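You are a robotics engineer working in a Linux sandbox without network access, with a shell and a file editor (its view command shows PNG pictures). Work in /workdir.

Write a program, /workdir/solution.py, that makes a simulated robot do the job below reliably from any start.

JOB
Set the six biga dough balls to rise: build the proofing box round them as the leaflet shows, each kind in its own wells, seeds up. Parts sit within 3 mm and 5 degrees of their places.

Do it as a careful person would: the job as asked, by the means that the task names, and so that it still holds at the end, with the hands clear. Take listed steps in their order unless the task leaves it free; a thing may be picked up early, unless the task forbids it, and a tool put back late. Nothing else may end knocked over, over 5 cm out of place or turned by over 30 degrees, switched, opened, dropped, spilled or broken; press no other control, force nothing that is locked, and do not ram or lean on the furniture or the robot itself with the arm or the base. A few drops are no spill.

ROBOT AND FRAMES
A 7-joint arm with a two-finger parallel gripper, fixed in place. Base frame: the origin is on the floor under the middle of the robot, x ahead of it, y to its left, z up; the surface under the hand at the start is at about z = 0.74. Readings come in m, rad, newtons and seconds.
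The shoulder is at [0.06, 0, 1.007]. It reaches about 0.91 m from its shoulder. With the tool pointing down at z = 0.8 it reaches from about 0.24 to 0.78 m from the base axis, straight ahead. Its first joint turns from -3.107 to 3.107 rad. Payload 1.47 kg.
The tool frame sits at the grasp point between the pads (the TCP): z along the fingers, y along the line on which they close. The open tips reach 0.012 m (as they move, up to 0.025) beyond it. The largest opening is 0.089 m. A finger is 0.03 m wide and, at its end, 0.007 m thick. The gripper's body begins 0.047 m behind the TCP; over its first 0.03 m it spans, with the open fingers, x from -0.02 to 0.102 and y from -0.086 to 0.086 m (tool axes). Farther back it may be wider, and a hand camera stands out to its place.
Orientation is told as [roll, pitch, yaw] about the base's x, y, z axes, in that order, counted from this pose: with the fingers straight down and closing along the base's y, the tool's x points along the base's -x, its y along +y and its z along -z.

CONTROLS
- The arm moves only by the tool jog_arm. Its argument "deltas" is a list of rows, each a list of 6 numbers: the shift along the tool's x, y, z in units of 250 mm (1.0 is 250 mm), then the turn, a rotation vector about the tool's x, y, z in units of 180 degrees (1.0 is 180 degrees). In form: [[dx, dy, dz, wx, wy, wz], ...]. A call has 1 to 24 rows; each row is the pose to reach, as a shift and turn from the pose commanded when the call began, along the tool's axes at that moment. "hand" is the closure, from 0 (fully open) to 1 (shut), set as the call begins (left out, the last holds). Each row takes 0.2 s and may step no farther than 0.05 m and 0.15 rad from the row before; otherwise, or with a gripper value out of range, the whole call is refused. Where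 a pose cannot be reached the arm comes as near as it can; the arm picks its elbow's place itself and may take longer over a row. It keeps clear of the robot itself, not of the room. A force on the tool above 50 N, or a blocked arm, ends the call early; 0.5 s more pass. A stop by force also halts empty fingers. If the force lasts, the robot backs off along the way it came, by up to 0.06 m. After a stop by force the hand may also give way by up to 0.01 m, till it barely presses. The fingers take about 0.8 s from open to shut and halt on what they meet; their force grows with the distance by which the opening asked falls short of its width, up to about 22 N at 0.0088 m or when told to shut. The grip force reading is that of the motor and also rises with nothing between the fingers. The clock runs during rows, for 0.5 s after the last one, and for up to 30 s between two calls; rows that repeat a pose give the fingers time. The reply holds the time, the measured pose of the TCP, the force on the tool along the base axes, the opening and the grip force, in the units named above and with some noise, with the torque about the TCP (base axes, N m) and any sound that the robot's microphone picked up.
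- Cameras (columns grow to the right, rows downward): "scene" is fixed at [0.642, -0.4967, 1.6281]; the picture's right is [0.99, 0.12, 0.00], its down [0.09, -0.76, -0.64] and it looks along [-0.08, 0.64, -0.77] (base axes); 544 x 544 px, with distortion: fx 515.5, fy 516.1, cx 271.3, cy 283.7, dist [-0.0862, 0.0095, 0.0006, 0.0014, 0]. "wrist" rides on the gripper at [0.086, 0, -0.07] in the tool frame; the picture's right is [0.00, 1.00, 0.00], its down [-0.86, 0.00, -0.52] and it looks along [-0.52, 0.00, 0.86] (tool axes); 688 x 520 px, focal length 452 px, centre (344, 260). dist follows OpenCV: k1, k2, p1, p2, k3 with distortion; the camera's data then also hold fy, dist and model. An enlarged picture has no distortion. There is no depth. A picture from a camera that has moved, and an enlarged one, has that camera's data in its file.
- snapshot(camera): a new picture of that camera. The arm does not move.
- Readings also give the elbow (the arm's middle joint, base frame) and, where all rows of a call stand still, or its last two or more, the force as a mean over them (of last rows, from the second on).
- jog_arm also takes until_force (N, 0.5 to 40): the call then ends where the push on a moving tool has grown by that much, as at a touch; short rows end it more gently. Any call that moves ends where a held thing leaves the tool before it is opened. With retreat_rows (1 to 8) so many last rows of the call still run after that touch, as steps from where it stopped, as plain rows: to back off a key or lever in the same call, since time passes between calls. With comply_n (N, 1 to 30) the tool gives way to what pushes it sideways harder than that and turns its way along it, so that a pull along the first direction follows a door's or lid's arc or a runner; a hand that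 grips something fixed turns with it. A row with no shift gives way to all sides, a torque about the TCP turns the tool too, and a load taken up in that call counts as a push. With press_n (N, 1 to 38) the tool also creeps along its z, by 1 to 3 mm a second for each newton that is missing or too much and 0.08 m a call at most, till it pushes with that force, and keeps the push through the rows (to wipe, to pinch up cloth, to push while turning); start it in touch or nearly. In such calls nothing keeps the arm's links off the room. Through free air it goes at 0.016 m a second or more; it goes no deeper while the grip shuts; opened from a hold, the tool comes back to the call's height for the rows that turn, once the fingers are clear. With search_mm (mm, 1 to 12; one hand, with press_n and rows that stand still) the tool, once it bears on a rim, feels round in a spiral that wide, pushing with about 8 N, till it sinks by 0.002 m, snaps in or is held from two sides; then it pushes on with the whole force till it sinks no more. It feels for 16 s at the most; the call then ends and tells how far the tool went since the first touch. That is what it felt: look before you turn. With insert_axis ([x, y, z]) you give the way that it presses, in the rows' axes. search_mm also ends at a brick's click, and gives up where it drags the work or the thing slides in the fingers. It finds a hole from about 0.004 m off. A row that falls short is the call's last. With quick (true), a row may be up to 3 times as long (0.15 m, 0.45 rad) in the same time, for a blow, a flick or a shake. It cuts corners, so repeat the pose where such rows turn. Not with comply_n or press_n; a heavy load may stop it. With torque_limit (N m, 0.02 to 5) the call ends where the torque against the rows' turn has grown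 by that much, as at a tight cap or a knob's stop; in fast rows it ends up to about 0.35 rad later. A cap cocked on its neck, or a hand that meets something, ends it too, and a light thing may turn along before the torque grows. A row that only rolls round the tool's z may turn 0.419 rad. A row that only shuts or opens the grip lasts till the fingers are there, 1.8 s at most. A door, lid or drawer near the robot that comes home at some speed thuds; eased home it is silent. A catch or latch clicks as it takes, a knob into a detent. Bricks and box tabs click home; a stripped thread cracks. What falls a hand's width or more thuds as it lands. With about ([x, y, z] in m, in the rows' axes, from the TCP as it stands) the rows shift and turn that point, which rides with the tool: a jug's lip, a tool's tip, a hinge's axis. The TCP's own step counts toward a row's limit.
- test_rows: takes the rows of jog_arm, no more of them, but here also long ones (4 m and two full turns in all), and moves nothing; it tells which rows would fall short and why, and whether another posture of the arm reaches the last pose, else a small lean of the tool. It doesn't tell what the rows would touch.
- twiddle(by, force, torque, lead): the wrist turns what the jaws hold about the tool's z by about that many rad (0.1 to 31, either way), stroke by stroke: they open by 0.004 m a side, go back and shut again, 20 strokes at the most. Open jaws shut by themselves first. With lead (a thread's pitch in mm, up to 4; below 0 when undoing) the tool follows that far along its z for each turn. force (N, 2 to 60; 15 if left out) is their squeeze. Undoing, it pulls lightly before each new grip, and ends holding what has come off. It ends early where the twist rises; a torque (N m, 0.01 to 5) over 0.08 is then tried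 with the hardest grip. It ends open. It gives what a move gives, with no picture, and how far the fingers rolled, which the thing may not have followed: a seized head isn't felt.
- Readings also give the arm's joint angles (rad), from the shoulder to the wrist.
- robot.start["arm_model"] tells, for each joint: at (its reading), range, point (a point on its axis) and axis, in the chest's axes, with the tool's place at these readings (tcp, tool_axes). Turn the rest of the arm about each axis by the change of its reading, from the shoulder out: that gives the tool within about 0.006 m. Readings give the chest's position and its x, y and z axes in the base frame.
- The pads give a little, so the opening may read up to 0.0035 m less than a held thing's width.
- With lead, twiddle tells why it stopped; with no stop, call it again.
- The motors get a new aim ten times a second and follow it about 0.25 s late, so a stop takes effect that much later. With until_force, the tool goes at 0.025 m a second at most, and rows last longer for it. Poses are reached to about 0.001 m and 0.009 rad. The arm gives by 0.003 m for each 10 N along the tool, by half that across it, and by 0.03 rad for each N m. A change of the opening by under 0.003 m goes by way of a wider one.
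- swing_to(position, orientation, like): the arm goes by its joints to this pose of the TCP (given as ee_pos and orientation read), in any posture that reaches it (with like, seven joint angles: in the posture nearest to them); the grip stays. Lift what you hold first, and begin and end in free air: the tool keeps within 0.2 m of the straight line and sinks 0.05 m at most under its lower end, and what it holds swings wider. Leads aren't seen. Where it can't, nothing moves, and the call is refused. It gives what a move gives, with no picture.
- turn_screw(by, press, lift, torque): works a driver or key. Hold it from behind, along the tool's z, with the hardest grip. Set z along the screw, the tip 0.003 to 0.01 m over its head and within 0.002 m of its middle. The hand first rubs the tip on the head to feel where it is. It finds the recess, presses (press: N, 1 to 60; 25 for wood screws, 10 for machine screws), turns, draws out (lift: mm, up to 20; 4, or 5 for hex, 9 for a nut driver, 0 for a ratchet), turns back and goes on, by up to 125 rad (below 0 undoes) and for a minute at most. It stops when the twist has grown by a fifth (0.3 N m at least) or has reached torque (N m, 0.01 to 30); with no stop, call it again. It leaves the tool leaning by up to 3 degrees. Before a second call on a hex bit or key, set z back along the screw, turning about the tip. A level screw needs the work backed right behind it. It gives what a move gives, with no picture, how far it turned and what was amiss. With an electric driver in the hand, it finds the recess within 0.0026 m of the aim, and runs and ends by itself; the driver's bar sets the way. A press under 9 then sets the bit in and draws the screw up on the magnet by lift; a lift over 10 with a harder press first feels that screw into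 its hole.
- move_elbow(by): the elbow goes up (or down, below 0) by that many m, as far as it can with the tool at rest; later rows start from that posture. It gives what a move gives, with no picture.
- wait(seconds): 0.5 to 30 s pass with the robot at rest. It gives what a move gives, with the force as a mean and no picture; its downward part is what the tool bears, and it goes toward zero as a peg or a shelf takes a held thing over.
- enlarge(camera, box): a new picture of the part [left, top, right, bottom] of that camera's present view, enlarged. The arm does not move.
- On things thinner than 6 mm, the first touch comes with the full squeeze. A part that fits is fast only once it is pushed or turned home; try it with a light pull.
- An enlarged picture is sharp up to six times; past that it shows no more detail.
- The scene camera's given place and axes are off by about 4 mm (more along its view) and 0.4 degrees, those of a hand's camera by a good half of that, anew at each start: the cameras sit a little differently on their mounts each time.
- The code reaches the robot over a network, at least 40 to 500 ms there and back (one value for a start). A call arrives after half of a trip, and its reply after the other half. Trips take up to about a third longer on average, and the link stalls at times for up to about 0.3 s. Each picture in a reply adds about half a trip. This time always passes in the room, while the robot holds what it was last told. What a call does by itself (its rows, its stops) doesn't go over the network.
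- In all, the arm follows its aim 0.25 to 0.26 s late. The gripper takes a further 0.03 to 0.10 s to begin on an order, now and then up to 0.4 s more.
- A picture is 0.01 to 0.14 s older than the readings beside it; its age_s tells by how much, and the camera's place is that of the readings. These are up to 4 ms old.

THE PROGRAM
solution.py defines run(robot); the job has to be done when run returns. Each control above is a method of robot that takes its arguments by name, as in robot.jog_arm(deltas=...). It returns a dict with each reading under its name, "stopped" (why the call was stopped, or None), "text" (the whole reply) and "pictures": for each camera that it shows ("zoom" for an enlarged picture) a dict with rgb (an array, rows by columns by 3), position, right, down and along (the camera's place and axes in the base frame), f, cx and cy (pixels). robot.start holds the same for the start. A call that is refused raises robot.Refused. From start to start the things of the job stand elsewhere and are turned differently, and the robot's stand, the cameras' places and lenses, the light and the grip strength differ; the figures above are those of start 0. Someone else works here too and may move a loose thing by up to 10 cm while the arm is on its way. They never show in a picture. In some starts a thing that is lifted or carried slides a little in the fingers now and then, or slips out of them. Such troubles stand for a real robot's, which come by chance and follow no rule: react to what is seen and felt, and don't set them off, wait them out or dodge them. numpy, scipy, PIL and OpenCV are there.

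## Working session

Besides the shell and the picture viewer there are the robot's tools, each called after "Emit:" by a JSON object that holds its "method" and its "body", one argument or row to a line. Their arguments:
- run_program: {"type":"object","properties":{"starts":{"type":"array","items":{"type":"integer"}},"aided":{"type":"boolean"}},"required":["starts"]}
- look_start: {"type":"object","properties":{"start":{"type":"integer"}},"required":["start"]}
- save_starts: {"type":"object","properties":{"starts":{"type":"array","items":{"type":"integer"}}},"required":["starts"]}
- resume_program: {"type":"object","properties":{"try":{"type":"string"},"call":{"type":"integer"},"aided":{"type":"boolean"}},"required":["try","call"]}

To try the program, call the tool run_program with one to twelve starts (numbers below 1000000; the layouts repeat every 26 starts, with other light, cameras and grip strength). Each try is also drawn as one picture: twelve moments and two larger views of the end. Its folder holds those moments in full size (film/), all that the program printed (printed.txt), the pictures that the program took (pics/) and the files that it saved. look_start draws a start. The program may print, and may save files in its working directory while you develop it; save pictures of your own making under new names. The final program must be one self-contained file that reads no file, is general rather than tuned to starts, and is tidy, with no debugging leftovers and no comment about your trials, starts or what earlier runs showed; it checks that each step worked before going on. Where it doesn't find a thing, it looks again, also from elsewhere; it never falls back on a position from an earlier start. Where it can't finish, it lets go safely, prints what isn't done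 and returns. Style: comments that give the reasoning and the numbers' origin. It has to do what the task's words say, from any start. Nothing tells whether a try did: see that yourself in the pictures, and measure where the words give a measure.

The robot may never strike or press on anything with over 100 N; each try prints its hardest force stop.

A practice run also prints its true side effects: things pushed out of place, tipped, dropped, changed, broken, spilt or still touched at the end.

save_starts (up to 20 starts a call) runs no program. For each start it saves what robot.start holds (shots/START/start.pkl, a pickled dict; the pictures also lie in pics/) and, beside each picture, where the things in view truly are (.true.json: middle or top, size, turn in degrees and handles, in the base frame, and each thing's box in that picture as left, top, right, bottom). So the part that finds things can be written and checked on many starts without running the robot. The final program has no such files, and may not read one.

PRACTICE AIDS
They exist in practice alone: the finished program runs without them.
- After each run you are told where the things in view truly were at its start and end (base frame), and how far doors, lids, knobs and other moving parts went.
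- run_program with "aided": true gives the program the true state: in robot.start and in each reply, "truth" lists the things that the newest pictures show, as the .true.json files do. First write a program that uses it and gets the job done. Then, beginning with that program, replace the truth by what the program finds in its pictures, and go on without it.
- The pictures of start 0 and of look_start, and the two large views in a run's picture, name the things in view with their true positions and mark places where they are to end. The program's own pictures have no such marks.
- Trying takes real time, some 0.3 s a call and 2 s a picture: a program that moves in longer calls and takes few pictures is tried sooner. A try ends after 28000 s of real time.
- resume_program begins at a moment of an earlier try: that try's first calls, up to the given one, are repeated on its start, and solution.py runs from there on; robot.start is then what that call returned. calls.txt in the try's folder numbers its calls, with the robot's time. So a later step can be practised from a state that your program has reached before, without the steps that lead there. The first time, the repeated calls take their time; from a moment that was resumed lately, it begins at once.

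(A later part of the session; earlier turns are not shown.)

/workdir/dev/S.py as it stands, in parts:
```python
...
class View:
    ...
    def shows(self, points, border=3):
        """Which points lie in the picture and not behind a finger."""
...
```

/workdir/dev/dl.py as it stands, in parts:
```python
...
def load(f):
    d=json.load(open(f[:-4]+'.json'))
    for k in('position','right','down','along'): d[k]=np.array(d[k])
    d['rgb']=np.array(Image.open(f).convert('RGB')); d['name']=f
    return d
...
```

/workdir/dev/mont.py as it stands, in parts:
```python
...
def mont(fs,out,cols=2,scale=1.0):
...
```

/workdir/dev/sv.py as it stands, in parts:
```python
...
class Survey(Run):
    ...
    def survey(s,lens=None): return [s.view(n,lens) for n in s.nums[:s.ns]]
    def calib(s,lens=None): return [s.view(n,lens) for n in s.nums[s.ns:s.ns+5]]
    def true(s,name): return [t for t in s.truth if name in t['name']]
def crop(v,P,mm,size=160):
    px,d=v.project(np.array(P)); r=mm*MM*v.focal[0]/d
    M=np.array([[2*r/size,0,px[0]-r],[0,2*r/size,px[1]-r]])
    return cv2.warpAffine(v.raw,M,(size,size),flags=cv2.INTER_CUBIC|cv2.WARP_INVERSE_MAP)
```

```bash
cd /workdir && cat dev/src/70_cell.py dev/src/80_skills.py dev/src/90_job.py
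```

```text
# --------------------------------------------------------------------------------------
# Getting about without touching anything
# --------------------------------------------------------------------------------------

CAMERA_AT = np.array([0.086, 0, -0.07])    # the hand's camera in the tool frame
CAMERA_LEAN = 31.1 * DEG                   # between its line of sight and the fingers
OVERHEAD = 15 * MM                         # room kept over the tallest part on the way


def looking_at(target, reach, yaw, pitch=CAMERA_LEAN):
    """The tool's pose that puts target in the middle of the picture."""
    axes = tool_axes(yaw, pitch)
    sight = axes @ np.array([-np.sin(CAMERA_LEAN), 0, np.cos(CAMERA_LEAN)])
    return pose(np.asarray(target) - reach * sight - axes @ CAMERA_AT, axes)


def backed(tool, by):
    return shifted(tool, -by * tool[:3, 2])


def box_corners(boxes):
    pick = np.array(list(itertools.product((0, 1), repeat=3)))
    return boxes[:, pick, (0, 1, 2)].reshape(-1, 3)


def box_distance(points, boxes):
    """The least distance between any point and any box."""
    outside = np.maximum(boxes[:, :1] - points, points - boxes[:, 1:])
    return np.sqrt(np.square(np.maximum(outside, 0)).sum(2).min(initial=1.0))


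class Cell:
    """The arm, its camera, and what is known to stand on the table."""

    def __init__(self, robot):
        self.robot, self.arm, self.lens = robot, Arm(robot), Lens()
        self.things = []
        self.held = self.in_hand = None     # the thing held, and its pose in the tool frame

    def picture(self):
        view = View({**self.arm.reading, **self.robot.snapshot(camera="wrist")}, "wrist", self.lens)
        if self.held:
            view.load = [(self.held.kind.shape, view.tool @ self.in_hand)]
        return view

    def others(self, thing):
        return [t for t in self.things if t is not thing and t is not self.held]

    def obstacles(self, besides=None, near=None):
        cloud = np.vstack([np.zeros((0, 3))] + [t.cloud for t in self.others(besides)])
        return cloud if near is None else cloud[np.hypot(*(cloud - near[:3, 3]).T[:2]) < 0.35]

    def room(self, tool, gap, cloud, laden=False):
        """How far the hand, and what it holds if laden, is from the table and the cloud."""
        boxes = hand_boxes(gap)
        corners = apply(tool, box_corners(boxes))
        near = ((cloud > corners.min(0) - 0.03) & (cloud < corners.max(0) + 0.03)).all(1)
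        least = min(corners[:, 2].min() - TABLE,
                    box_distance(apply(inverse(tool), cloud[near]), boxes))
        if laden and self.held:
            local = apply(inverse(tool @ self.in_hand), cloud)
            least = min(least, box_distance(local, self.held.kind.shape.box[None]))
        return least

    def ceiling(self):
        """The height above which there is nothing but the leaflet."""
        tops = [apply(t.where, t.kind.shape.corners)[:, 2].max() for t in self.things
                if t.kind is not K_LEAFLET and t is not self.held]
        return max(tops + [TABLE + POST_TOP * MM]) + OVERHEAD

    def aloft(self, tool, gap):
        """The pose from which the hand can travel: over a load, or back along the fingers."""
        corners = box_corners(hand_boxes(gap))
        if self.held:
            corners = np.vstack([corners, apply(self.in_hand, self.held.kind.shape.corners)])
        short = max(self.ceiling() - apply(tool, corners)[:, 2].min(), 0)
        return raised(tool, short) if self.held else backed(tool, short / -tool[2, 2])

    def leg(self, start, goal):
        """Poses on the way from start to goal: straight with a load, else by the joints."""
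        first, last = self.arm.posture(start), self.arm.posture(goal)
        if last is None:
            return None
        first = self.arm.joints if first is None else first
        shares = np.linspace(0, 1, int(np.abs(last - first).max() / 0.15) + 6)[1:-1]
        poses = [self.arm.forward(first + s * (last - first))[0] for s in shares]
        if self.held:
            for s, p in zip(shares, poses):
                p[:3, 3] = start[:3, 3] + s * (goal[:3, 3] - start[:3, 3])
        return poses

    def rise(self):
        up = self.aloft(self.arm.aim, self.arm.gap)
        if distance(up, self.arm.aim) > 2 * MM:
            self.arm.move(up, step=0.025)

    def travel(self, goal):
        """Goes to a pose aloft: directly, or by a point higher up and nearer to the robot."""
        self.rise()
        start, cloud = self.arm.aim, self.obstacles()
        (a, _), (b, _) = self.arm.bearing(start[:3, 3]), self.arm.bearing(goal[:3, 3])
        routes = [[goal]] + [[raised(start, up), raised(goal, up), goal] for up in (0.03, 0.07)]
        for radius, up, p in itertools.product((0.45, 0.36), (0.04, 0.12), (goal, start)):
            z = max(start[2, 3], goal[2, 3]) + up
            via = pose(self.arm.pivots[0] * (1, 1, 0) + turn(UP * (a + b) / 2) @ (radius, 0, z),
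                       tool_axes(yaw_of(p)))
            routes.append([via, goal])
        for route in routes:
            legs = [self.leg(*ends) for ends in zip([start] + route, route)]
            if all(leg is not None and all(self.room(p, self.arm.gap, cloud, True) > 10 * MM
                                           for p in leg) for leg in legs):
                for p in route:
                    if self.held:
                        self.arm.move(p, spin=self.arm.spin_to(p))
                    else:
                        self.arm.swing(p)
                return
        raise Trouble("no free way for the hand")

    def look_at(self, target, reach, heading=None, pitch=CAMERA_LEAN):
        """Takes a picture of target, as nearly from the wanted side and slant as there is room."""
        arm, cloud = self.arm, self.obstacles()
        self.rise()
        if not self.held and arm.asked_gap < FULL_GAP - 3 * MM:
            arm.set_gap(FULL_GAP)
        heading = yaw_of(arm.aim) if heading is None else heading
        changes = sorted(itertools.product(np.arange(-8, 8) * np.pi / 8, np.arange(-3, 2) * 0.25),
                         key=lambda c: abs(c[0]) + 3 * abs(c[1]))
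        for turned, tipped in changes:
            tool = looking_at(target, reach, heading + turned, pitch + tipped)
            tool = raised(tool, self.aloft(tool, arm.gap)[2, 3] - tool[2, 3])
            if arm.posture(tool) is not None and self.room(tool, arm.gap, cloud, True) > 25 * MM:
                self.travel(tool)
                return self.picture()
        raise Trouble("no place to look from")


# --------------------------------------------------------------------------------------
# Taking and setting down
# --------------------------------------------------------------------------------------

APPROACH_PLAY = 10 * MM     # the fingers come down this much wider than the part
RELEASE_PLAY = 4 * MM       # and leave this much wider, as there is little room in the box
HOST_SLACK = (2 * MM, 2 * MM, 0, 0, 0, 0.008)


class Missing(Trouble):
    def __init__(self, thing):
        super().__init__(f"the {thing.kind.name} is not where it was")
        self.thing = thing


def upright_frame(p):
    """The same pose of a round thing, spun about its own axis so that its y is level."""
    axis = p[:3, 2]
    return pose(p[:3, 3], turn(UP * np.arctan2(axis[1], axis[0])) @ turn((0, tilt_of(p), 0)))


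def lean_of(tool):
    return np.arccos(np.clip(-tool[2, 2], -1, 1))


class Builder(Cell):
    def effort(self, tool, gap, cloud, limit):
        """How awkward it is to bring the hand to this pose; inf where it is over limit."""
        lean = lean_of(tool)
        least = 4 * MM / max(limit - 3 * lean ** 2, 1e-6)       # the room that limit asks for
        least = max(least, 1.0 * MM)
        if lean > 52 * DEG or least > 12 * MM:
            return np.inf
        top = backed(tool, max(self.ceiling() + 0.03 - tool[2, 3], 0) / np.cos(lean))
        room = 12 * MM
        for share in (0, 0.15, 0.4, 0.7, 1):
            room = min(room, self.room(backed(tool, share * distance(tool, top)), gap, cloud))
            if room < least:
                return np.inf
        if any(self.arm.posture(p) is None for p in (tool, top, at_height(tool, top[2, 3]))):
            return np.inf
        return 4 * MM / room + 3 * lean ** 2

    def best_place(self, thing, in_hand, width, places, limit=99):
        """Of the places, with all the turns that leave the part the same, the easiest."""
        best, chosen = limit, None
        for place in places:
            cloud = self.obstacles(thing, place)
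            for turned in thing.kind.turns:
                tool = place @ turned @ inverse(in_hand)
                cost = self.effort(tool, width + RELEASE_PLAY, cloud, best - 0.01)
                if cost < best:
                    best, chosen = cost, place @ turned
        return best, chosen

    def choose_grip(self, thing, places):
        """The grip that is easiest for both taking and setting down, or None."""
        cloud, placing, best, chosen = self.obstacles(thing, thing.where), {}, 99, None
        for grip in sorted(thing.kind.grips, key=lambda g: lean_of(thing.where @ g.tool)):
            # Grips that differ only by a turn that leaves the part the same set it down alike.
            alike = min(tuple((t @ grip.tool).round(4).flat) for t in thing.kind.turns)
            limit = best - grip.cost - placing.get(alike, 0.33) - 0.01
            cost = self.effort(thing.where @ grip.tool, grip.width + APPROACH_PLAY, cloud, limit)
            if cost < limit:
                if alike not in placing:
                    placing[alike] = self.best_place(thing, inverse(grip.tool), grip.width,
                                                     places, best)[0]
                if grip.cost + cost + placing[alike] < best:
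                    best, chosen = grip.cost + cost + placing[alike], grip
        return chosen

    def in_the_way(self, thing):
        return [(t.kind.shape, t.where) for t in self.others(thing)]

    def relocate(self, thing, where):
        """Notes a thing's new pose; what sits in it has come along."""
        for other in self.things:
            if other.host is thing:
                self.relocate(other, where @ inverse(thing.where) @ other.where)
        thing.where = upright_frame(where) if thing.kind is K_THERMOMETER else where

    def refit(self, thing, views, reach=6 * MM, slack=None):
        if slack is None:
            # What sits in its seat has a known height.
            slack = thing.kind.rest_slack * (1, 1, not thing.host, 1, 1, 1)
        found = fit(thing.kind.shape, thing.where, views, slack, reach, self.in_the_way(thing),
                    level(*thing.where[:3, 3], yaw_of(thing.where)))
        if found.support < 0.4 or found.firm < 0.2:
            raise Missing(thing)
        self.relocate(thing, found.where)

    def take(self, thing, grip):
        arm, gap = self.arm, grip.width + APPROACH_PLAY
        self.rise()
        if abs(arm.asked_gap - gap) > 1 * MM:
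            arm.set_gap(gap)
        self.travel(self.aloft(backed(thing.where @ grip.tool, 0.06), gap))
        views = [self.picture()]
        self.refit(thing, views)
        near = backed(thing.where @ grip.tool, 0.04)
        arm.move(near, step=0.025)
        views.append(self.picture())
        self.refit(thing, views, 3 * MM)
        goal = thing.where @ grip.tool
        if arm.jog(arm.line(arm.aim, goal, step=5 * MM), until_force=4):
            arm.move(near, step=0.02)
            raise Trouble(f"the fingers met something beside the {thing.kind.name}")
        self.shut_on(thing, grip)
        self.held, self.grip, self.in_hand = thing, grip, inverse(arm.tool) @ thing.where
        self.taken_from, thing.host = thing.where, None
        arm.move(raised(arm.aim, 0.03), step=0.012)

    def shut_on(self, thing, grip):
        """Hard parts get the full grip. Dough gets about half: the force grows with the
        opening asked falling short of the width, by 2.5 N a millimetre."""
        arm, soft = self.arm, thing.kind.shape is BALL
        arm.set_gap(grip.width - (6 if soft else 20) * MM)
        if soft and arm.gap < grip.width - 2 * MM:
            arm.set_gap(arm.gap - 5.5 * MM)
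        if not self.holds() or not -(12 if soft else 4.5) * MM < arm.gap - grip.width < 3 * MM:
            shut = arm.gap
            arm.set_gap(grip.width + APPROACH_PLAY)
            raise Trouble(f"the fingers shut to {shut / MM:.1f} mm on the {thing.kind.name}")

    def holds(self):
        return self.arm.gap > self.arm.asked_gap + 1.2 * MM

    def see_load(self, reach):
        """Takes a picture and measures in it how the part sits in the fingers."""
        view, kind = self.picture(), self.held.kind
        view.load = []
        found = fit(kind.shape, view.tool @ self.in_hand, [view], kind.hand_slack, reach,
                    frame=view.tool)
        if not self.holds() or found.support < 0.3:
            raise Trouble(f"the {kind.name} is not seen in the hand")
        self.in_hand, view.load = inverse(view.tool) @ found.where, [(kind.shape, found.where)]
        return view

    def height_over(self, place):
        return (self.arm.tool @ self.in_hand)[2, 3] - place[2, 3]

    def sink(self, depth, step):
        """Goes straight down until the load touches; returns whether it did."""
        count = max(int(np.ceil(depth / step)), 1)
        stop = self.arm.jog([raised(self.arm.aim, -depth * (k + 1) / count) for k in range(count)],
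                            until_force=3)
        if not self.holds():
            raise Trouble(f"the {self.held.kind.name} slipped out")
        return bool(stop)

    def enter(self, place, entry):
        """Lowers the load from just over the seat's rim to just under it, if it will go."""
        arm, free = self.arm, self.arm.feel()
        rim = raised(arm.aim, entry - self.height_over(place))
        for sweep in range(3):
            touched = self.sink(arm.aim[2, 3] - rim[2, 3] + 3 * MM, 1 * MM)
            push = arm.feel() - free
            note("entry", touched, push, push[3:] @ place[:3, 1], (self.height_over(place) - entry) / MM)
            if not touched and push[2] < 1.5 and abs(push[3:] @ place[:3, 1]) < 0.1:
                return True
            if sweep < 2:
                # Caught on the rim: lean on it lightly and sweep across the slot.
                size = (1 + 0.5 * sweep) * MM
                arm.jog([shifted(rim, place[:3, :3] @ (x * size, y * size, -1.5 * MM))
                         for x in (0, 1, -1) for y in (0, 1, 2, 1, 0, -1, -2, -1)][1:]
                        + [raised(rim, -1.5 * MM)])
        return False

    def bed(self, place, unsure):
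        """Lowers the load until it rests, slowly over the last stretch; returns how far it
        then is above its place."""
        fast = self.height_over(place) - unsure
        if not (fast > 5 * MM and self.sink(fast, 5 * MM)):
            self.sink(self.height_over(place) + 3 * MM, 1 * MM)
        note("left", self.height_over(place) / MM)
        return self.height_over(place)

    def centre(self, place):
        """The arm wanders by a millimetre or so as it sinks. Where no seat guides the load,
        it is lifted a little and set down again if that has happened."""
        for _ in range(2):
            miss = (place - self.arm.tool @ self.in_hand)[:3, 3] * (1, 1, 0)
            note("centre", miss / MM)
            if np.linalg.norm(miss) < 1.2 * MM:
                return
            up = raised(self.arm.aim, 2 * MM)
            self.arm.move(up, shifted(up, whole_steps(miss, SHIFT_STEP)))
            self.sink(4 * MM, 1 * MM)

    def let_go(self, place, host):
        self.arm.set_gap(self.grip.width + RELEASE_PLAY)
        self.held.where, self.held.host, self.held = place, host, None
        self.rise()

    def set_down(self, host, seat):
        """Sets the load in a seat of host. Load and host are measured in the same pictures,
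        so the arm's own errors, a millimetre or so, drop out."""
        arm, kind = self.arm, self.held.kind
        place = self.best_place(self.held, self.in_hand, self.grip.width, [host.where @ seat])[1]
        if place is None:
            raise Trouble(f"the {kind.name} cannot be set down as it is held")
        seat = inverse(host.where) @ place
        # A ball that lay askew hangs lower than it seems to.
        unsure = (11 if kind.shape is BALL else 5) * MM
        over = raised(seat, kind.entry + unsure)
        # The camera looks back under the hand, so from beyond the seat it sees more of host.
        above = self.aloft(place @ inverse(self.in_hand), arm.gap)
        self.travel(shifted(above, 0.05 * unit(above[:3, 0] * (1, 1, 0))))
        from_above = self.see_load(6 * MM)
        self.refit(host, [from_above], 5 * MM, HOST_SLACK)
        for _ in range(3):
            tool = host.where @ over @ inverse(self.in_hand)
            arm.move(at_height(tool, arm.aim[2, 3]), tool, step=0.03)
            self.refit(host, [from_above, self.see_load(3 * MM)], 3 * MM, HOST_SLACK)
            arm.settle(host.where @ over @ inverse(self.in_hand), self.in_hand[:3, 3])
            start, place = arm.aim, host.where @ seat
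            if kind.entry == 0 or self.enter(place, kind.entry):
                if self.bed(place, unsure) < unsure - 2 * MM:
                    if kind.entry == 0:
                        self.centre(place)
                    return self.let_go(place, host)
            arm.move(start, step=0.02)
        raise Trouble(f"the {kind.name} does not go in")


# --------------------------------------------------------------------------------------
# The job
# --------------------------------------------------------------------------------------

def seat_at(x, y, z, yaw=0):
    return level(x * MM, y * MM, z * MM, yaw * DEG)


def well(column, row):
    return seat_at(column * WELL_X, row * WELL_Y, WELL_FLOOR)


# The leaflet's steps as (part, what takes it, its seat there). The tile goes in before the
# rails of the same step, which would leave the fingers no room.
STEPS = [(K_TILE, K_BASE, seat_at(0, 0, PLATE_TOP)),
         (K_RAIL, K_BASE, seat_at(0, 50, PLATE_TOP)), (K_RAIL, K_BASE, seat_at(0, -50, PLATE_TOP)),
         (K_PAN, K_BASE, seat_at(0, 0, PLATE_TOP + 20)),
         (FLOURED, K_PAN, well(0, 1)), (FLOURED, K_PAN, well(0, -1)),
         (POPPY, K_PAN, well(1, 1)), (POPPY, K_PAN, well(-1, -1)),
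         (FLAX, K_PAN, well(-1, 1)), (FLAX, K_PAN, well(1, -1)),
         (K_LONG, K_BASE, seat_at(0, 85.5, PLATE_TOP)),
         (K_LONG, K_BASE, seat_at(0, -85.5, PLATE_TOP)),
         (K_SHORT, K_BASE, seat_at(115.5, 0, PLATE_TOP, 90)),
         (K_SHORT, K_BASE, seat_at(-115.5, 0, PLATE_TOP, 90)),
         (K_LID, K_BASE, seat_at(0, 0, POST_TOP - 9)),
         (K_THERMOMETER, K_LID, seat_at(0, 0, KNOB_TOP - 58))]


class Job(Builder):
    def one(self, kind):
        return next(t for t in self.things if t.kind is kind)

    def calibrate(self, views):
        """Fits the camera's mounting to the base, seen from all round."""
        base = self.one(K_BASE)
        middle = base.where[:3, 3] + 0.05 * UP
        facing = self.arm.bearing(middle)[0] + np.pi
        views = views + [self.look_at(middle, 0.33, facing + side, CAMERA_LEAN - slant * DEG)
                         for side, slant in ((-2.2, 15), (-1, 35), (0, 0), (1, 35), (2.2, 15))]
        for reach in (8 * MM, 3 * MM):
            base.where = fit(BASE, base.where, views, (0.01, 0.01, 0.002, 0, 0, 0.05), reach,
                             lens_slack=[0.003] * 3 + [0.006] * 3).where

    def fetch(self, kind, place, begun):
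        """Takes a part of this kind: the one already begun with, or else the easiest."""
        loose = [begun] if begun else [t for t in self.things if t.kind is kind and not t.host]
        for thing in loose:
            grip = self.choose_grip(thing, [place])
            if grip:
                return self.take(thing, grip)
        raise Trouble(f"no way to take the {kind.name}")

    def check(self, thing, host, seat):
        """Looks whether the part lies in its place, with a margin on the 3 mm and 5 degrees."""
        view = self.picture()
        self.refit(host, [view], 3 * MM, HOST_SLACK)
        self.refit(thing, [view])
        off = inverse(host.where @ seat) @ thing.where
        skew = abs(wrap(yaw_of(off), np.pi)) if len(thing.kind.turns) == 2 else 0
        note("check", off[:3, 3] / MM, skew / DEG)
        if np.hypot(*off[:2, 3]) > 2.3 * MM or skew > 2 * DEG:
            raise Trouble(f"the {thing.kind.name} lies {np.hypot(*off[:2, 3]) / MM:.1f} mm off")

    def put(self, kind, host, seat):
        thing = None
        for _ in range(6):
            try:
                if not self.held:
                    self.fetch(kind, host.where @ seat, thing)
                thing = self.held
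                self.set_down(host, seat)
                return self.check(thing, host, seat)
            except Trouble as trouble:
                print(f"Trying again: {trouble}.")
                note("TROUBLE", trouble)
                if self.held and not self.holds():
                    thing, self.held = self.held, None
                    thing.where = at_height(self.arm.tool @ self.in_hand, TABLE)
                    self.find_again(thing)
                elif isinstance(trouble, Missing):
                    self.find_again(trouble.thing)
        raise Trouble(f"the {kind.name} is not in its place")
```

```bash
cd /workdir && for f in dev/build.py dev/x_debug.py dev/x_aided.py dev/x_survey.py dev/sv.py dev/t18.py dev/rl.py dev/res.py dev/lg.sh dev/dl.py dev/mont.py; do echo "=== $f"; cat $f; done
```

```text
=== dev/build.py
import glob,sys
def build(extra=(),out='/workdir/solution.py',skip=()):
    fs=[f for f in sorted(glob.glob('/workdir/dev/src/*.py')) if not any(s in f for s in skip)]
    open(out,'w').write(''.join(open(f).read() for f in fs+list(extra)).rstrip('\n')+'\n')
if __name__=='__main__':
    build(sys.argv[1:]); build((),'/workdir/dev/S.py')
=== dev/x_debug.py
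import pickle, time, traceback
LOG = []
def note(*a):
    def f(x):
        if isinstance(x, (np.ndarray, list, tuple)):
            try: return np.array2string(np.asarray(x, float), precision=2, suppress_small=True, separator=',').replace(' ', '')
            except Exception: return str(x)
        if isinstance(x, float): return '%.4g' % x
        return str(x)
    with open('log.txt', 'a') as o: o.write(' '.join(f(x) for x in a) + '\n')
SHAPES = {id(v): k for k, v in list(globals().items()) if isinstance(v, Shape)}
_fit = fit
def fit(shape, where, views, slack, *a, **k):
    r = _fit(shape, where, views, slack, *a, **k)
    fr = k.get('frame', a[2] if len(a) > 2 else None)
    fr = where if fr is None else fr
    d = inverse(fr) @ r.where @ inverse(where) @ fr
    if not QUIET:
        note('  fit', SHAPES.get(id(shape)), [getattr(v, 'n', -1) for v in views], 'd', d[:3, 3] / MM, turn_vector(d) / MM, 'sup %.2f %.2f n %d' % (r.support, r.firm, r.count), 'at', r.where[:3, 3] / MM, '%.2f' % (yaw_of(r.where) / DEG))
        LOG.append(('fit', SHAPES.get(id(shape)), where, r.where, [getattr(v, 'n', -1) for v in views], views[0].lens.fix.copy(), r.support, fr, slack))
    return r
QUIET = False
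class Spy:
    def __init__(s, robot):
        s.r, s.n, s.start, s.Refused, s.truth = robot, 0, robot.start, robot.Refused, {}
        s.keep(robot.start)
        if 'arm_model' not in s.start: note('no arm model'); s.start = {**s.start, 'arm_model': MODEL}
    def keep(s, r):
        for t in r.get('truth', []): s.truth[(t['name'], tuple(np.round(t['centre'], 2)))] = t
    def __getattr__(s, name):
        def call(**k):
            s.n += 1
            r = getattr(s.r, name)(**k); s.keep(r); s.last = r
            if name in ('snapshot', 'enlarge'): note('#%d' % s.n, name, k)
            else:
                o = {a: b for a, b in k.items() if a not in ('deltas', 'like', 'position', 'orientation')}
                extra = [l for l in r['text'].split('\n') if any(w in l.lower() for w in ('sound', 'heard', 'short', 'left the', 'thud', 'click'))]
                note('#%d' % s.n, '%.1f' % r['clock'], name, len(k.get('deltas', [])), o or '', np.array(r['ee_pos']) / MM, 'F', r['force'], r['moment'], 'gap %.1f/%.0fN' % (r['finger_gap'] / MM, r['gripper_force']), 'q3 %.2f' % r['joint angles'][2], (r['stopped'] or '')[:70], *extra)
            return r
        return call
_picture = Cell.picture
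def picture(self, *a, **k):
    v = _picture(self, *a, **k); v.n = self.robot.n; v.truth = self.robot.last.get('truth')
    LOG.append(('view', v.n, v.tool, v.gap, v.truth))
    return v
Cell.picture = picture
def dump():
    pickle.dump(LOG, open('log.pkl', 'wb'))
def save(c, n):
    st = dict(n=n, call=c.robot.n, clock=c.arm.reading['clock'], fix=c.lens.fix, aim=c.arm.aim, asked=c.arm.asked_gap,
              model=(c.arm.rest, c.arm.rest_tool, c.arm.pivots, c.arm.axes, c.arm.limits),
              things=[(t.kind.name, t.where, c.things.index(t.host) if t.host else -1) for t in c.things])
    LOG.append(('state', st)); dump()
def resume(c):
    st = STATE; a = c.arm; a.rest, a.rest_tool, a.pivots, a.axes, a.limits = st["model"]
    c.robot.n = st['call'] - 1; c.lens.fix = st['fix']; c.arm.aim = st['aim']; c.arm.asked_gap = st['asked']
    c.things = [Thing(KINDS[k], w) for k, w, h in st['things']]
    for t, (k, w, h) in zip(c.things, st['things']): t.host = c.things[h] if h >= 0 else None
    return st['n']

=== dev/x_aided.py
def table_arc(reading, radius):
    view = View(reading, "scene", Lens())
    r, g, b = view.rgb.transpose(2, 0, 1) + 1
    green = ((g > 1.1 * r) & (g > 1.1 * b)).astype(np.uint8)
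    green = cv2.morphologyEx(green, cv2.MORPH_OPEN, np.ones((7, 7), np.uint8))
    points = view.on_level(np.argwhere(green)[:, ::-1], TABLE)[:, :2]
    points = points[np.hypot(*points.T) < 1.3]
    hull = ConvexHull(points).equations
    angles = np.arange(-150, 150) * DEG
    arc = radius * np.c_[np.cos(angles), np.sin(angles)]
    inside = (arc @ hull[:, :2].T + hull[:, 2]).max(1) < 0
    return angles[inside].min(), angles[inside].max()
KINDS = {v.name: v for v in list(globals().values()) if isinstance(v, Kind)}
def from_truth(t, views):
    global QUIET
    k = KINDS[t['name']]
    w = level(*t['centre'][:2], t['centre'][2] - t['size'][2] / 2, t['yaw'] * DEG)
    if k is K_THERMOMETER:
        QUIET = True; fs = []
        for a in np.arange(0, 360, 15) * DEG:
            R = turn(UP * a) @ turn((0, t['tilt'] * DEG, 0))
            fs.append(fit(THERMOMETER, pose(np.array(t['centre']) - R[:, 2] * .036, R), views, [.003, .003, .002, .05, .05, .15], .006))
        w = upright_frame(max(fs, key=lambda f: f.support).where); QUIET = False
    return w
def find_again(self, thing):
    v = self.look_at(thing.where[:3, 3], 0.45, pitch=0 if self.held else CAMERA_LEAN)
    ts = [t for t in v.truth if t['name'] == thing.kind.name and all(np.hypot(*(np.array(t['centre']) - o.where[:3, 3])[:2]) > .02 for o in self.things if o is not thing and o.kind is thing.kind)]
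    t = min(ts, key=lambda t: np.linalg.norm(t['centre'] - thing.where[:3, 3]))
    note('AGAIN', t, thing.where[:3, 3] / MM)
    w = from_truth(t, [v])
    w = min((w @ k for k in thing.kind.turns), key=lambda p: abs(wrap(yaw_of(p) - yaw_of(thing.where))))
    self.relocate(thing, w)
Job.find_again = find_again
def run(robot):
    robot = Spy(robot)
    try: job(robot)
    except Exception: print(traceback.format_exc()[-900:])
    dump()
def survey(c):
    a0, a1 = table_arc(c.robot.start, 0.62)
    a0 += 0.3; a1 -= 0.3
    views = []
    for a in np.linspace(a0, a1, int(np.ceil((a1 - a0) / 0.6)) + 1):
        views.append(c.look_at([0.66 * np.cos(a), 0.66 * np.sin(a), TABLE], 0.56, a + np.pi))
    for a in np.linspace(a1 - .15, a0 + .15, 3):
        views.append(c.look_at([0.45 * np.cos(a), 0.45 * np.sin(a), TABLE], 0.5, a + np.pi))
    return views
def job(robot):
    c = Job(robot); first = 0
    if robot.start['clock'] > 1:
        first = resume(c)
    else:
        views = survey(c)
        for t in robot.truth.values():
            if t['name'] in KINDS: c.things.append(Thing(KINDS[t['name']], from_truth(t, views)))
        c.calibrate(views)
    LOG.append(('lens', c.lens.fix))
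    for n, (k, hk, seat) in list(enumerate(STEPS))[first:LAST]:
        note('=====', n, k.name, 'after call', robot.n); save(c, n)
        c.put(k, c.one(hk), seat)
    save(c, LAST)
LAST = 16
=== dev/x_survey.py
def job(robot):
    global QUIET
    c = Job(robot)
    views = survey(c)
    for t in robot.truth.values():
        if t['name'] in KINDS: c.things.append(Thing(KINDS[t['name']], from_truth(t, views)))
    LOG.append(('nsurvey', len(views)))
    c.calibrate(views); LOG.append(('lens', c.lens.fix)); LOG.append(('truth', list(robot.truth.values()))); save(c, 0)
    ts = list(robot.truth.values()); picks = []
    for k in (FLOURED, POPPY, FLAX):
        picks.append(max((t for t in ts if t['name'] == k.name), key=lambda t: t['tilt'] + 100 * t['centre'][2]))
    picks += [t for t in ts if t['name'] == K_THERMOMETER.name]
    for t in sorted(picks, key=lambda t: c.arm.bearing(t['centre'])[0]):
        try:
            az = c.arm.bearing(t['centre'])[0]
            c.look_at(t['centre'], 0.23, az + np.pi, 0.0 if np.hypot(*t['centre'][:2]) < .75 else 0.4); LOG.append(('hover', robot.n, t))
        except Trouble as e: print(t['name'], e)
=== dev/sv.py
from rl import *
STARTS=list(range(26,52))
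class Survey(Run):
    def __init__(s,n):
        super().__init__(glob.glob('runs/01[678]_start%d'%n)[0]); s.n=n
        g=lambda k:[e for e in s.log if e[0]==k]
        s.ns=g('nsurvey')[0][1]; s.truth=g('truth')[0][1]; s.hover=[(e[1],e[2]) for e in g('hover')]
        s.state=g('state')[0][1]; s.nums=[e[1] for e in s.V]
    def survey(s,lens=None): return [s.view(n,lens) for n in s.nums[:s.ns]]
    def calib(s,lens=None): return [s.view(n,lens) for n in s.nums[s.ns:s.ns+5]]
    def true(s,name): return [t for t in s.truth if name in t['name']]
def crop(v,P,mm,size=160):
    px,d=v.project(np.array(P)); r=mm*MM*v.focal[0]/d
    M=np.array([[2*r/size,0,px[0]-r],[0,2*r/size,px[1]-r]])
    return cv2.warpAffine(v.raw,M,(size,size),flags=cv2.INTER_CUBIC|cv2.WARP_INVERSE_MAP)
=== dev/t18.py
from sv import *
def tones(v):
    L=np.log(v.rgb+4); r,g,b=L.transpose(2,0,1)
    green=(g-r>.06)&(g-b>.06)&(v.free>0)
    t=np.median(L[green],0); D=L-t
    return np.dstack([D[...,0]-D[...,1],D[...,2]-D[...,1],D[...,1]]),np.exp(t)-4
G=lambda x,y,z:np.array([(a,b,z) for a in x for b in y])*MM
ls=np.linspace
P={'box base':G(ls(-90,90,7),ls(-75,75,7),20),'tile':G(ls(-50,50,5),ls(-20,20,3),17),'roll pan':G(ls(-90,90,13),ls(-60,60,9),5),'rail':G(ls(-80,80,9),[0],20),
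 'lid':G(ls(-100,100,7),[-83,83],13.7),'long side':G(ls(-90,90,9),[0],97),'board':G(ls(-110,110,9),ls(-70,70,7),12),'block':G([-15,15],[-15,15],65),
 'floured d':G(ls(-12,12,5),ls(-12,12,5),30),'poppy':G(ls(-12,12,5),ls(-12,12,5),30),'flax':G(ls(-12,12,5),ls(-12,12,5),30)}
S_={k:[] for k in P}; T=[]; M={k:[] for k in P}
for n in STARTS:
    s=Survey(n)
    for v in s.survey():
        F,t=tones(v); T.append(t)
        for k,p in P.items():
            for tr in s.true(k):
                w=level(*tr['centre'][:2],tr['centre'][2]-tr['size'][2]/2,tr['yaw']*DEG); q=apply(w,p); ok=v.shows(q)
                if ok.mean()>.9:
                    x=sample(F,v.project(q[ok])[0][None])[0]; S_[k].append(x); M[k].append(np.median(x,0))
T=np.array(T); print('table',np.percentile(T,[2,50,98],axis=0).round().tolist(), np.percentile(np.log(T[:,[0,2]]/T[:,1:2]),[0,50,100],axis=0).round(2).tolist())
for k in P:
    x=np.vstack(S_[k]); m=np.array(M[k]); print('%-10s'%k,len(m),*['|px %5.2f %5.2f %5.2f med %5.2f %5.2f'%(*np.percentile(x[:,i],[5,50,95]),*np.percentile(m[:,i],[3,97])) for i in range(3)])
ims=[]
for n in (29,48):
    s=Survey(n); ims+=[v.raw for v in s.survey()[1:5]]
mont(ims,'v/a.png',4,.55)
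=== dev/rl.py
import pickle,numpy as np,json,glob,os
from dl import *
from S import *
np.set_printoptions(suppress=True,linewidth=200,precision=2)
class Run:
    def __init__(s,d):
        d=glob.glob('runs/'+d+'*')[0] if not os.path.exists(d) else d
        s.dir=d; s.log=pickle.load(open(d+'/log.pkl','rb'))
        s.V=[e for e in s.log if e[0]=='view']; s.fits=[e for e in s.log if e[0]=='fit']
        fs=sorted(glob.glob(d+'/pics/*.png'),key=lambda f:int(os.path.basename(f).split('_')[0]))[-len(s.V):]
        s.file={e[1]:f for e,f in zip(s.V,fs)}; s.e={e[1]:e for e in s.V}
        s.lens=Lens(); L=[e[1] for e in s.log if e[0]=='lens']
        if L: s.lens.fix=L[-1]
    def view(s,n,lens=None):
        e=s.e[n]; p=load(s.file[n]); T=e[2]
        v=View({'pictures':{'w':p},'ee_pos':T[:3,3],'orientation':Rot.from_matrix(T[:3,:3]@FINGERS_DOWN).as_euler('xyz'),'finger_gap':e[3]},'w',lens or s.lens)
        v.raw=p['rgb']; v.n=n; v.truth=e[4]; return v
    def fitsof(s,n): return [(getattr(S,e[1]),e[3]) for e in s.fits if e[4] and e[4][-1]==n and e[1]]
    def show(s,ns,cols=3,scale=.75,out='v/a.png'):
        ims=[]
        for n in ns:
            I=Image.fromarray(draw(s.view(n),s.fitsof(n))); ImageDraw.Draw(I).text((3,3),'#%d'%n,fill='red'); ims.append(np.array(I))
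        mont(ims,out,cols,scale)
if __name__=='__main__':
    import sys
    r=Run(sys.argv[1]); r.show([int(a) for a in sys.argv[4:]],int(sys.argv[2]),float(sys.argv[3]))
=== dev/res.py
import sys,pickle,glob,numpy as np
sys.path.insert(0,'/workdir/dev')
from build import build
d=glob.glob('/workdir/runs/'+sys.argv[1]+'*')[0]; n=int(sys.argv[2]); last=int(sys.argv[3]) if len(sys.argv)>3 else 16
drv=sys.argv[4] if len(sys.argv)>4 else 'dev/x_aided.py'
st=[e[1] for e in pickle.load(open(d+'/log.pkl','rb')) if e[0]=='state' and e[1]['n']==n][0]
model=pickle.load(open('/workdir/shots/0/start.pkl','rb'))['arm_model']
open('/tmp/x_state.py','w').write('STATE = pickle.loads(%r)\nMODEL = %r\nLAST = %d\n'%(pickle.dumps(st),model,last))
build(['dev/x_debug.py',drv,'/tmp/x_state.py']); build((),'/workdir/dev/S.py')
print(d,'call',st['call']-1,st['clock'])
=== dev/lg.sh
#!/bin/bash
# lg.sh RUN from to : compact log between two call numbers
awk -v a=$2 -v b=$3 '/^#/{n=substr($1,2)+0} n>=a&&n<=b' runs/$1*/log.txt | grep -v snapshot | sed -E "s/jog_arm/j/; s/ q3 [-0-9.]*//; s/\{'hand': ([0-9.]{1,5})[0-9]*\}/h\1/; s/\{'until_force': ([0-9.]*)\}/u\1/; s/stopped in row ([0-9]*): the force.*/TOUCH\1/" | cut -c1-${4:-150}
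=== dev/dl.py
import numpy as np, json, cv2, glob, pickle
from PIL import Image, ImageDraw
from scipy.spatial.transform import Rotation as Rot
def load(f):
    d=json.load(open(f[:-4]+'.json'))
    for k in('position','right','down','along'): d[k]=np.array(d[k])
    d['rgb']=np.array(Image.open(f).convert('RGB')); d['name']=f
    return d
def Rz(a): return Rot.from_euler('z',a).as_matrix()
def proj(p,P):
    d=np.asarray(P)-p['position']; z=d@p['along']
    return np.stack([p['cx']+p['f']*(d@p['right'])/z,p['cy']+p['f']*(d@p['down'])/z],-1)
def rect(p,o,ex,ey,xr,yr,res,grid=10):
    xs=np.arange(xr[0],xr[1],res);ys=np.arange(yr[1],yr[0],-res)
    X,Y=np.meshgrid(xs,ys); P=np.array(o)+X[...,None]*1e-3*np.array(ex)+Y[...,None]*1e-3*np.array(ey)
    uv=(proj(p,P)-0.5).astype(np.float32)
    im=Image.fromarray(cv2.remap(p['rgb'],uv[...,0],uv[...,1],cv2.INTER_CUBIC)); d=ImageDraw.Draw(im,'RGBA')
    for x in range(int(np.ceil(xr[0]/grid))*grid,int(xr[1]),grid):
        u=(x-xr[0])/res; d.line([u,0,u,im.height],fill=(255,0,0,70)); d.text((u+1,0),str(x),fill='yellow')
    for y in range(int(np.ceil(yr[0]/grid))*grid,int(yr[1]),grid):
        v=(yr[1]-y)/res; d.line([0,v,im.width,v],fill=(255,0,0,70)); d.text((0,v),str(y),fill='yellow')
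    return np.array(im)
import S
from mont import mont
MOUNT=None
def view(f,lens,gap=0.0888):
    p=load(f) if isinstance(f,str) else f
    C=S.pose(p['position'],Rot.from_matrix(np.c_[p['right'],p['down'],p['along']]).as_matrix())
    M=S.pose([0.0853,-0.0002,-0.0707],Rot.from_matrix(np.c_[[-0.0016,1,-0.0005],[-0.8562,-0.0016,-0.5166],[-0.5166,-0.0005,0.8562]]).as_matrix())
    T=C@S.inverse(M)
    r={'pictures':{'w':p},'ee_pos':T[:3,3],'orientation':Rot.from_matrix(T[:3,:3]@S.FINGERS_DOWN).as_euler('xyz'),'finger_gap':gap}
    v=S.View(r,'w',lens); v.raw=p['rgb']; v.name=p.get('name'); return v
def draw(v,items,scale=1,crop=None,hiding=()):
    im=np.clip(getattr(v,'raw',v.rgb),0,255).astype(np.uint8).copy()
    im[v.free==0]=(im[v.free==0]*.8).astype(np.uint8)+np.array([0,0,40],np.uint8)
    im=cv2.resize(im,None,fx=scale,fy=scale,interpolation=cv2.INTER_CUBIC)
    allp=[]
    for sh,w in items:
        rows=S.visible_edges(v,sh,w,hiding)
        if not len(rows): continue
        px=(v.project(S.apply(w,rows[:,0]))[0]+0.5)*scale-0.5; allp.append(px)
        for u,vv in px: cv2.circle(im,(int(round(u*16)),int(round(vv*16))),13,(255,0,255),-1,cv2.LINE_AA,4)
    if crop and allp:
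        a=np.vstack(allp); lo=np.maximum(a.min(0)-crop,0).astype(int); hi=(a.max(0)+crop).astype(int); im=im[lo[1]:hi[1],lo[0]:hi[0]]
    return im
def vrect(v,W,xr,yr,res,grid=10,axes=(0,1)):
    C=v.camera; p={'position':C[:3,3],'right':C[:3,0],'down':C[:3,1],'along':C[:3,2],'f':v.focal[0],'cx':v.centre[0]+.5,'cy':v.centre[1]+.5,'rgb':v.raw}
    return rect(p,W[:3,3],W[:3,axes[0]],W[:3,axes[1]],xr,yr,res,grid)
=== dev/mont.py
import sys
from PIL import Image, ImageDraw
def mont(fs,out,cols=2,scale=1.0):
    ims=[Image.open(f).convert('RGB') if isinstance(f,str) else Image.fromarray(f) for f in fs]
    ims=[i.resize((int(i.width*scale),int(i.height*scale)),Image.LANCZOS) for i in ims]
    w=max(i.width for i in ims);h=max(i.height for i in ims)
    W=Image.new('RGB',(w*min(cols,len(ims)),h*((len(ims)+cols-1)//cols)))
    for k,i in enumerate(ims):
        if isinstance(fs[k],str): ImageDraw.Draw(i).text((3,3),fs[k].split('/')[-1],fill='red')
        W.paste(i,((k%cols)*w,(k//cols)*h))
    W.save(out)
if __name__=='__main__':
    mont(sys.argv[3:],'v/a.png',int(sys.argv[1]),float(sys.argv[2]))
```

View /workdir/start0/pics/000_scene.png

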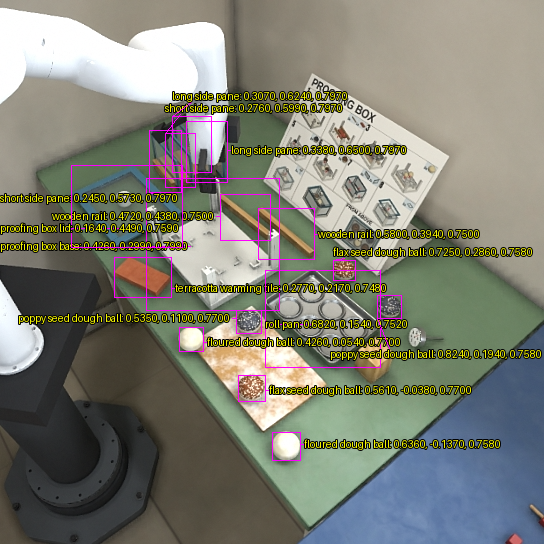

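```bash
cd /workdir && cat > dev/t19.py <<'E'
from sv import *
import sys
s=Survey(int(sys.argv[1]))
ims=[v.raw for v in s.survey()]+[v.raw for v in s.calib()[:2]]
mont(ims,'v/a.png',3,.7)
print([(t['name'][:8],t['centre'],t['tilt']) for t in s.truth])
E
PYTHONPATH=dev python3 dev/t19.py 29
```

```text
Traceback (most recent call last):
  File "/workdir/dev/t19.py", line 1, in <module>
    from sv import *
  File "/workdir/dev/sv.py", line 1, in <module>
    from rl import *
  File "/workdir/dev/rl.py", line 2, in <module>
    from dl import *
  File "/workdir/dev/dl.py", line 1, in <module>
    import numpy as np, json, cv2, glob, pickle
ModuleNotFoundError: No module named 'cv2'
```

View /workdir/v/a.png

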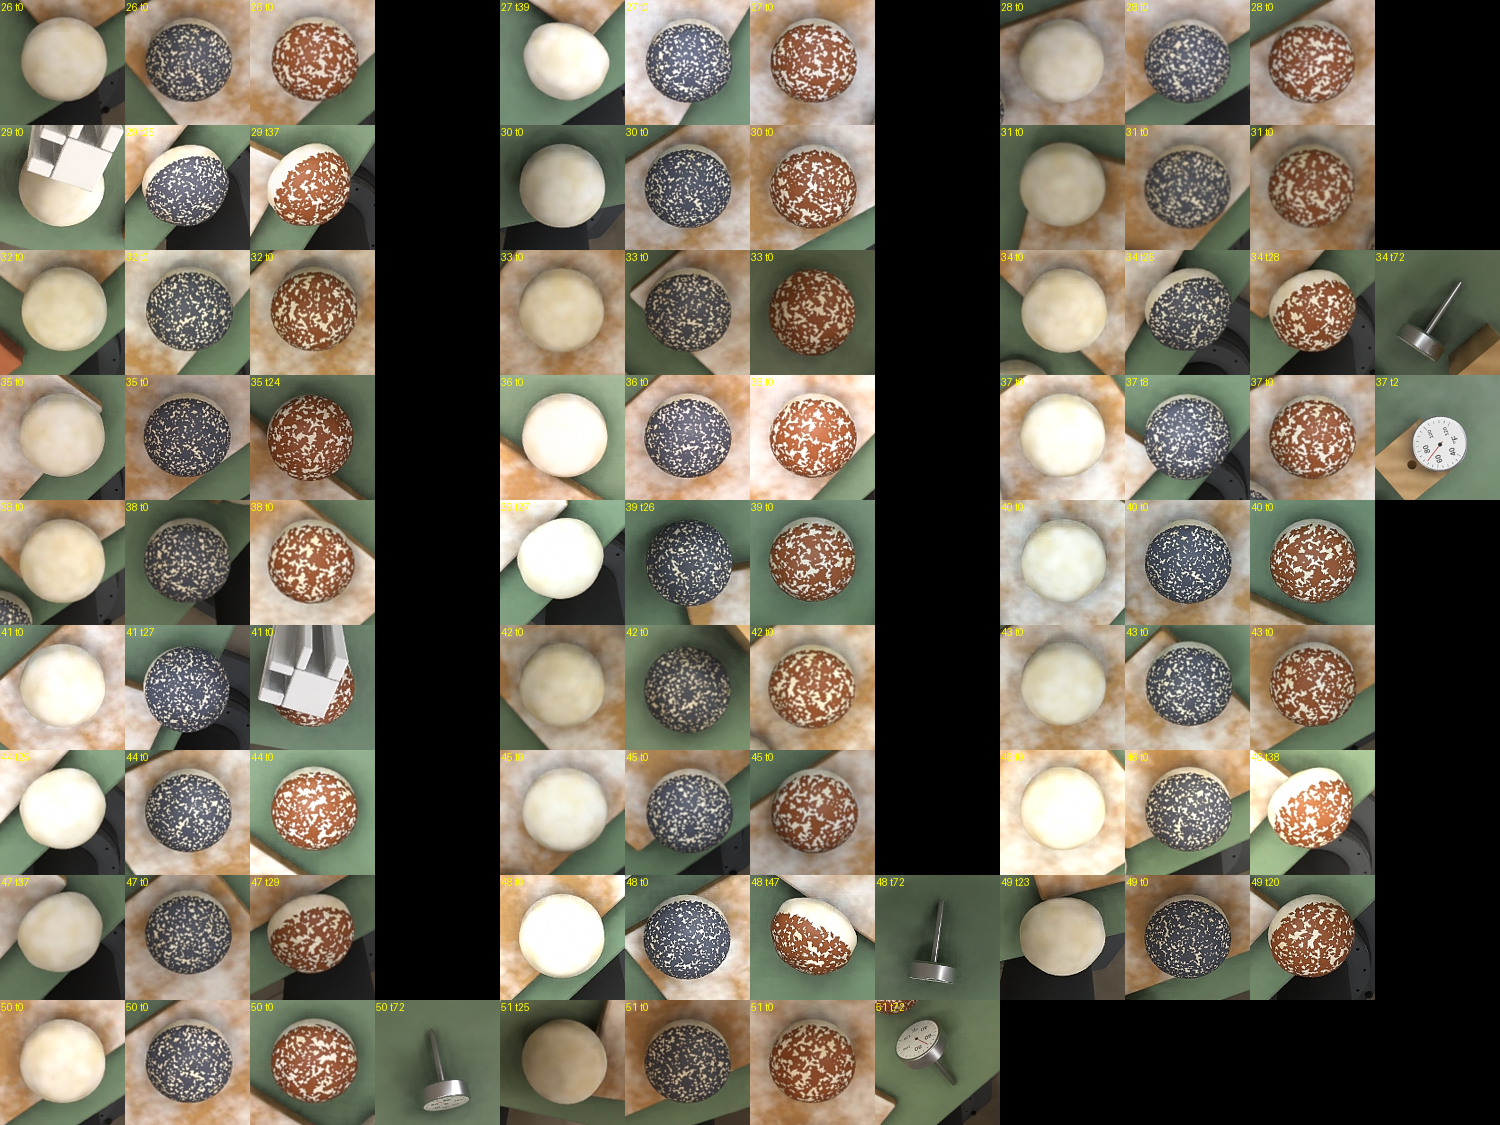

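```bash
cd /workdir && python3 dev/t19.py 29
```

```text
[('proofing', [0.461, 0.029, 0.799], 0), ('terracot', [0.296, 0.01, 0.748], 0), ('roll pan', [0.547, -0.226, 0.752], 0), ('wooden r', [0.6, 0.018, 0.75], 0), ('wooden r', [0.68, 0.088, 0.75], 0), ('floured ', [0.314, -0.108, 0.758], 0), ('floured ', [0.617, -0.457, 0.758], 0), ('poppy se', [0.269, -0.276, 0.763], 25), ('poppy se', [0.373, -0.445, 0.758], 0), ('flax see', [0.274, -0.398, 0.764], 37), ('flax see', [0.384, -0.369, 0.77], 0), ('short si', [0.54, 0.294, 0.797], 1), ('short si', [0.576, 0.311, 0.797], 1), ('long sid', [0.611, 0.329, 0.797], 1), ('long sid', [0.647, 0.347, 0.797], 1), ('proofing', [0.376, 0.355, 0.759], 0)]
```

View /workdir/v/a.png

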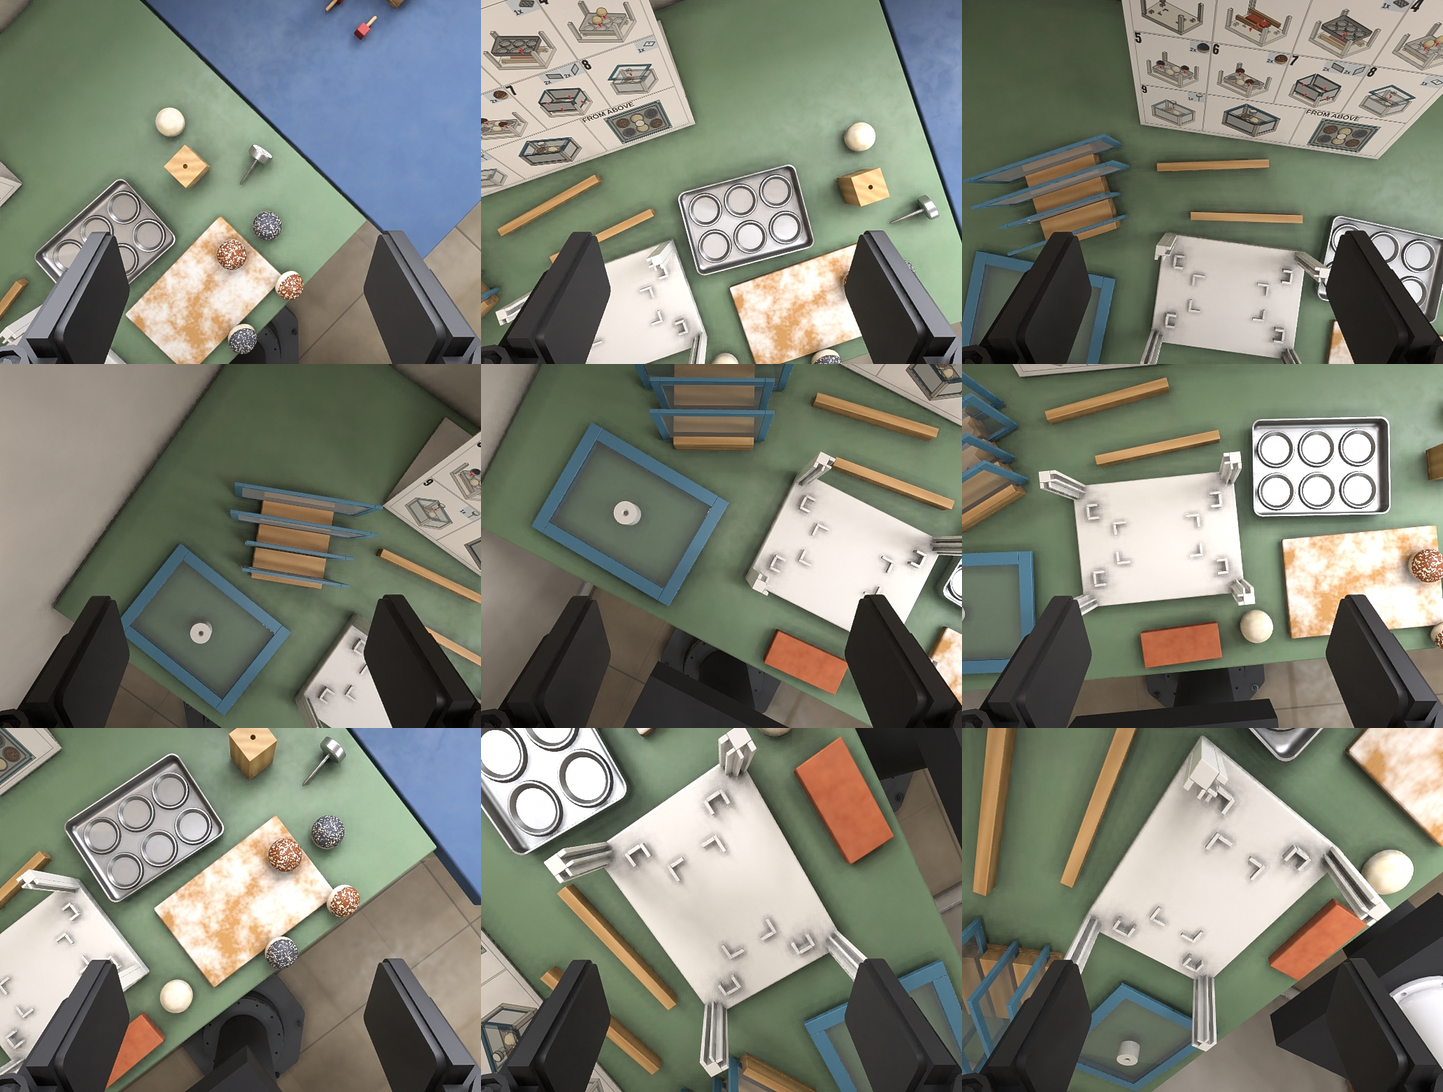

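```bash
cd /workdir && cat > dev/t20.py <<'E'
from sv import *
import sys,re
TH={26:(.905,.125,.753),27:(.616,-.504,.753),28:(.359,-.356,.753),30:(.84,-.004,.753),31:(.858,-.022,.776),32:(.93,.058,.753),33:(.411,-.607,.753),34:(.863,.054,.753),37:(.832,.124,.783),39:(.638,-.399,.762),40:(.526,-.508,.783),41:(.757,-.468,.753),48:(.785,-.325,.753),50:(.885,.207,.753),51:(.535,-.034,.753)}
if __name__=='__main__':
    ims=[]
    for n in (31,39,40,37,32,26,28,51):
        s=Survey(n); P=np.array(TH[n]); vs=[v for v in s.survey()+s.calib() if v.shows(P[None],30)[0]][:3]
        ims+=[crop(v,P,80,240) for v in vs]+[np.zeros((240,240,3),np.uint8)]*(3-len(vs))
    mont(ims,'v/a.png',6,1)
E
python3 dev/t20.py; ls shots | head -30; ls shots/5 shots/5/pics; python3 - <<'E'
import json,glob
for n in range(26):
    out=[]
    for f in glob.glob('/workdir/shots/%d/pics/*.true.json'%n):
        d=json.load(open(f)); d=d if isinstance(d,list) else d.get('things',d)
        out+=[(t['name'][:9],t['centre'],t['yaw'],t['tilt']) for t in d if t['name'] in('dial thermometer','leaflet','thermometer block','floured board','slotted pane stand')]
    print(n,out)
E
```

```text
0
1
10
11
12
13
14
15
16
17
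18
19
2
20
21
22
23
24
25
3
4
5
6
7
8
9
shots/5:
pics
start.pkl

shots/5/pics:
000_scene.json
000_scene.png
000_scene.true.json
000_wrist.json
000_wrist.png
000_wrist.true.json
0 []
1 []
2 []
3 []
4 [('dial ther', [0.84, -0.004, 0.753], 64.0, 72), ('dial ther', [0.84, -0.004, 0.753], 64.0, 72)]
5 []
6 []
7 []
8 []
9 []
10 []
11 []
12 []
13 []
14 []
15 []
16 []
17 []
18 []
19 []
20 []
21 []
22 [('dial ther', [0.785, -0.325, 0.753], -117.0, 72), ('dial ther', [0.785, -0.325, 0.753], -117.0, 72)]
23 []
24 []
25 []
```

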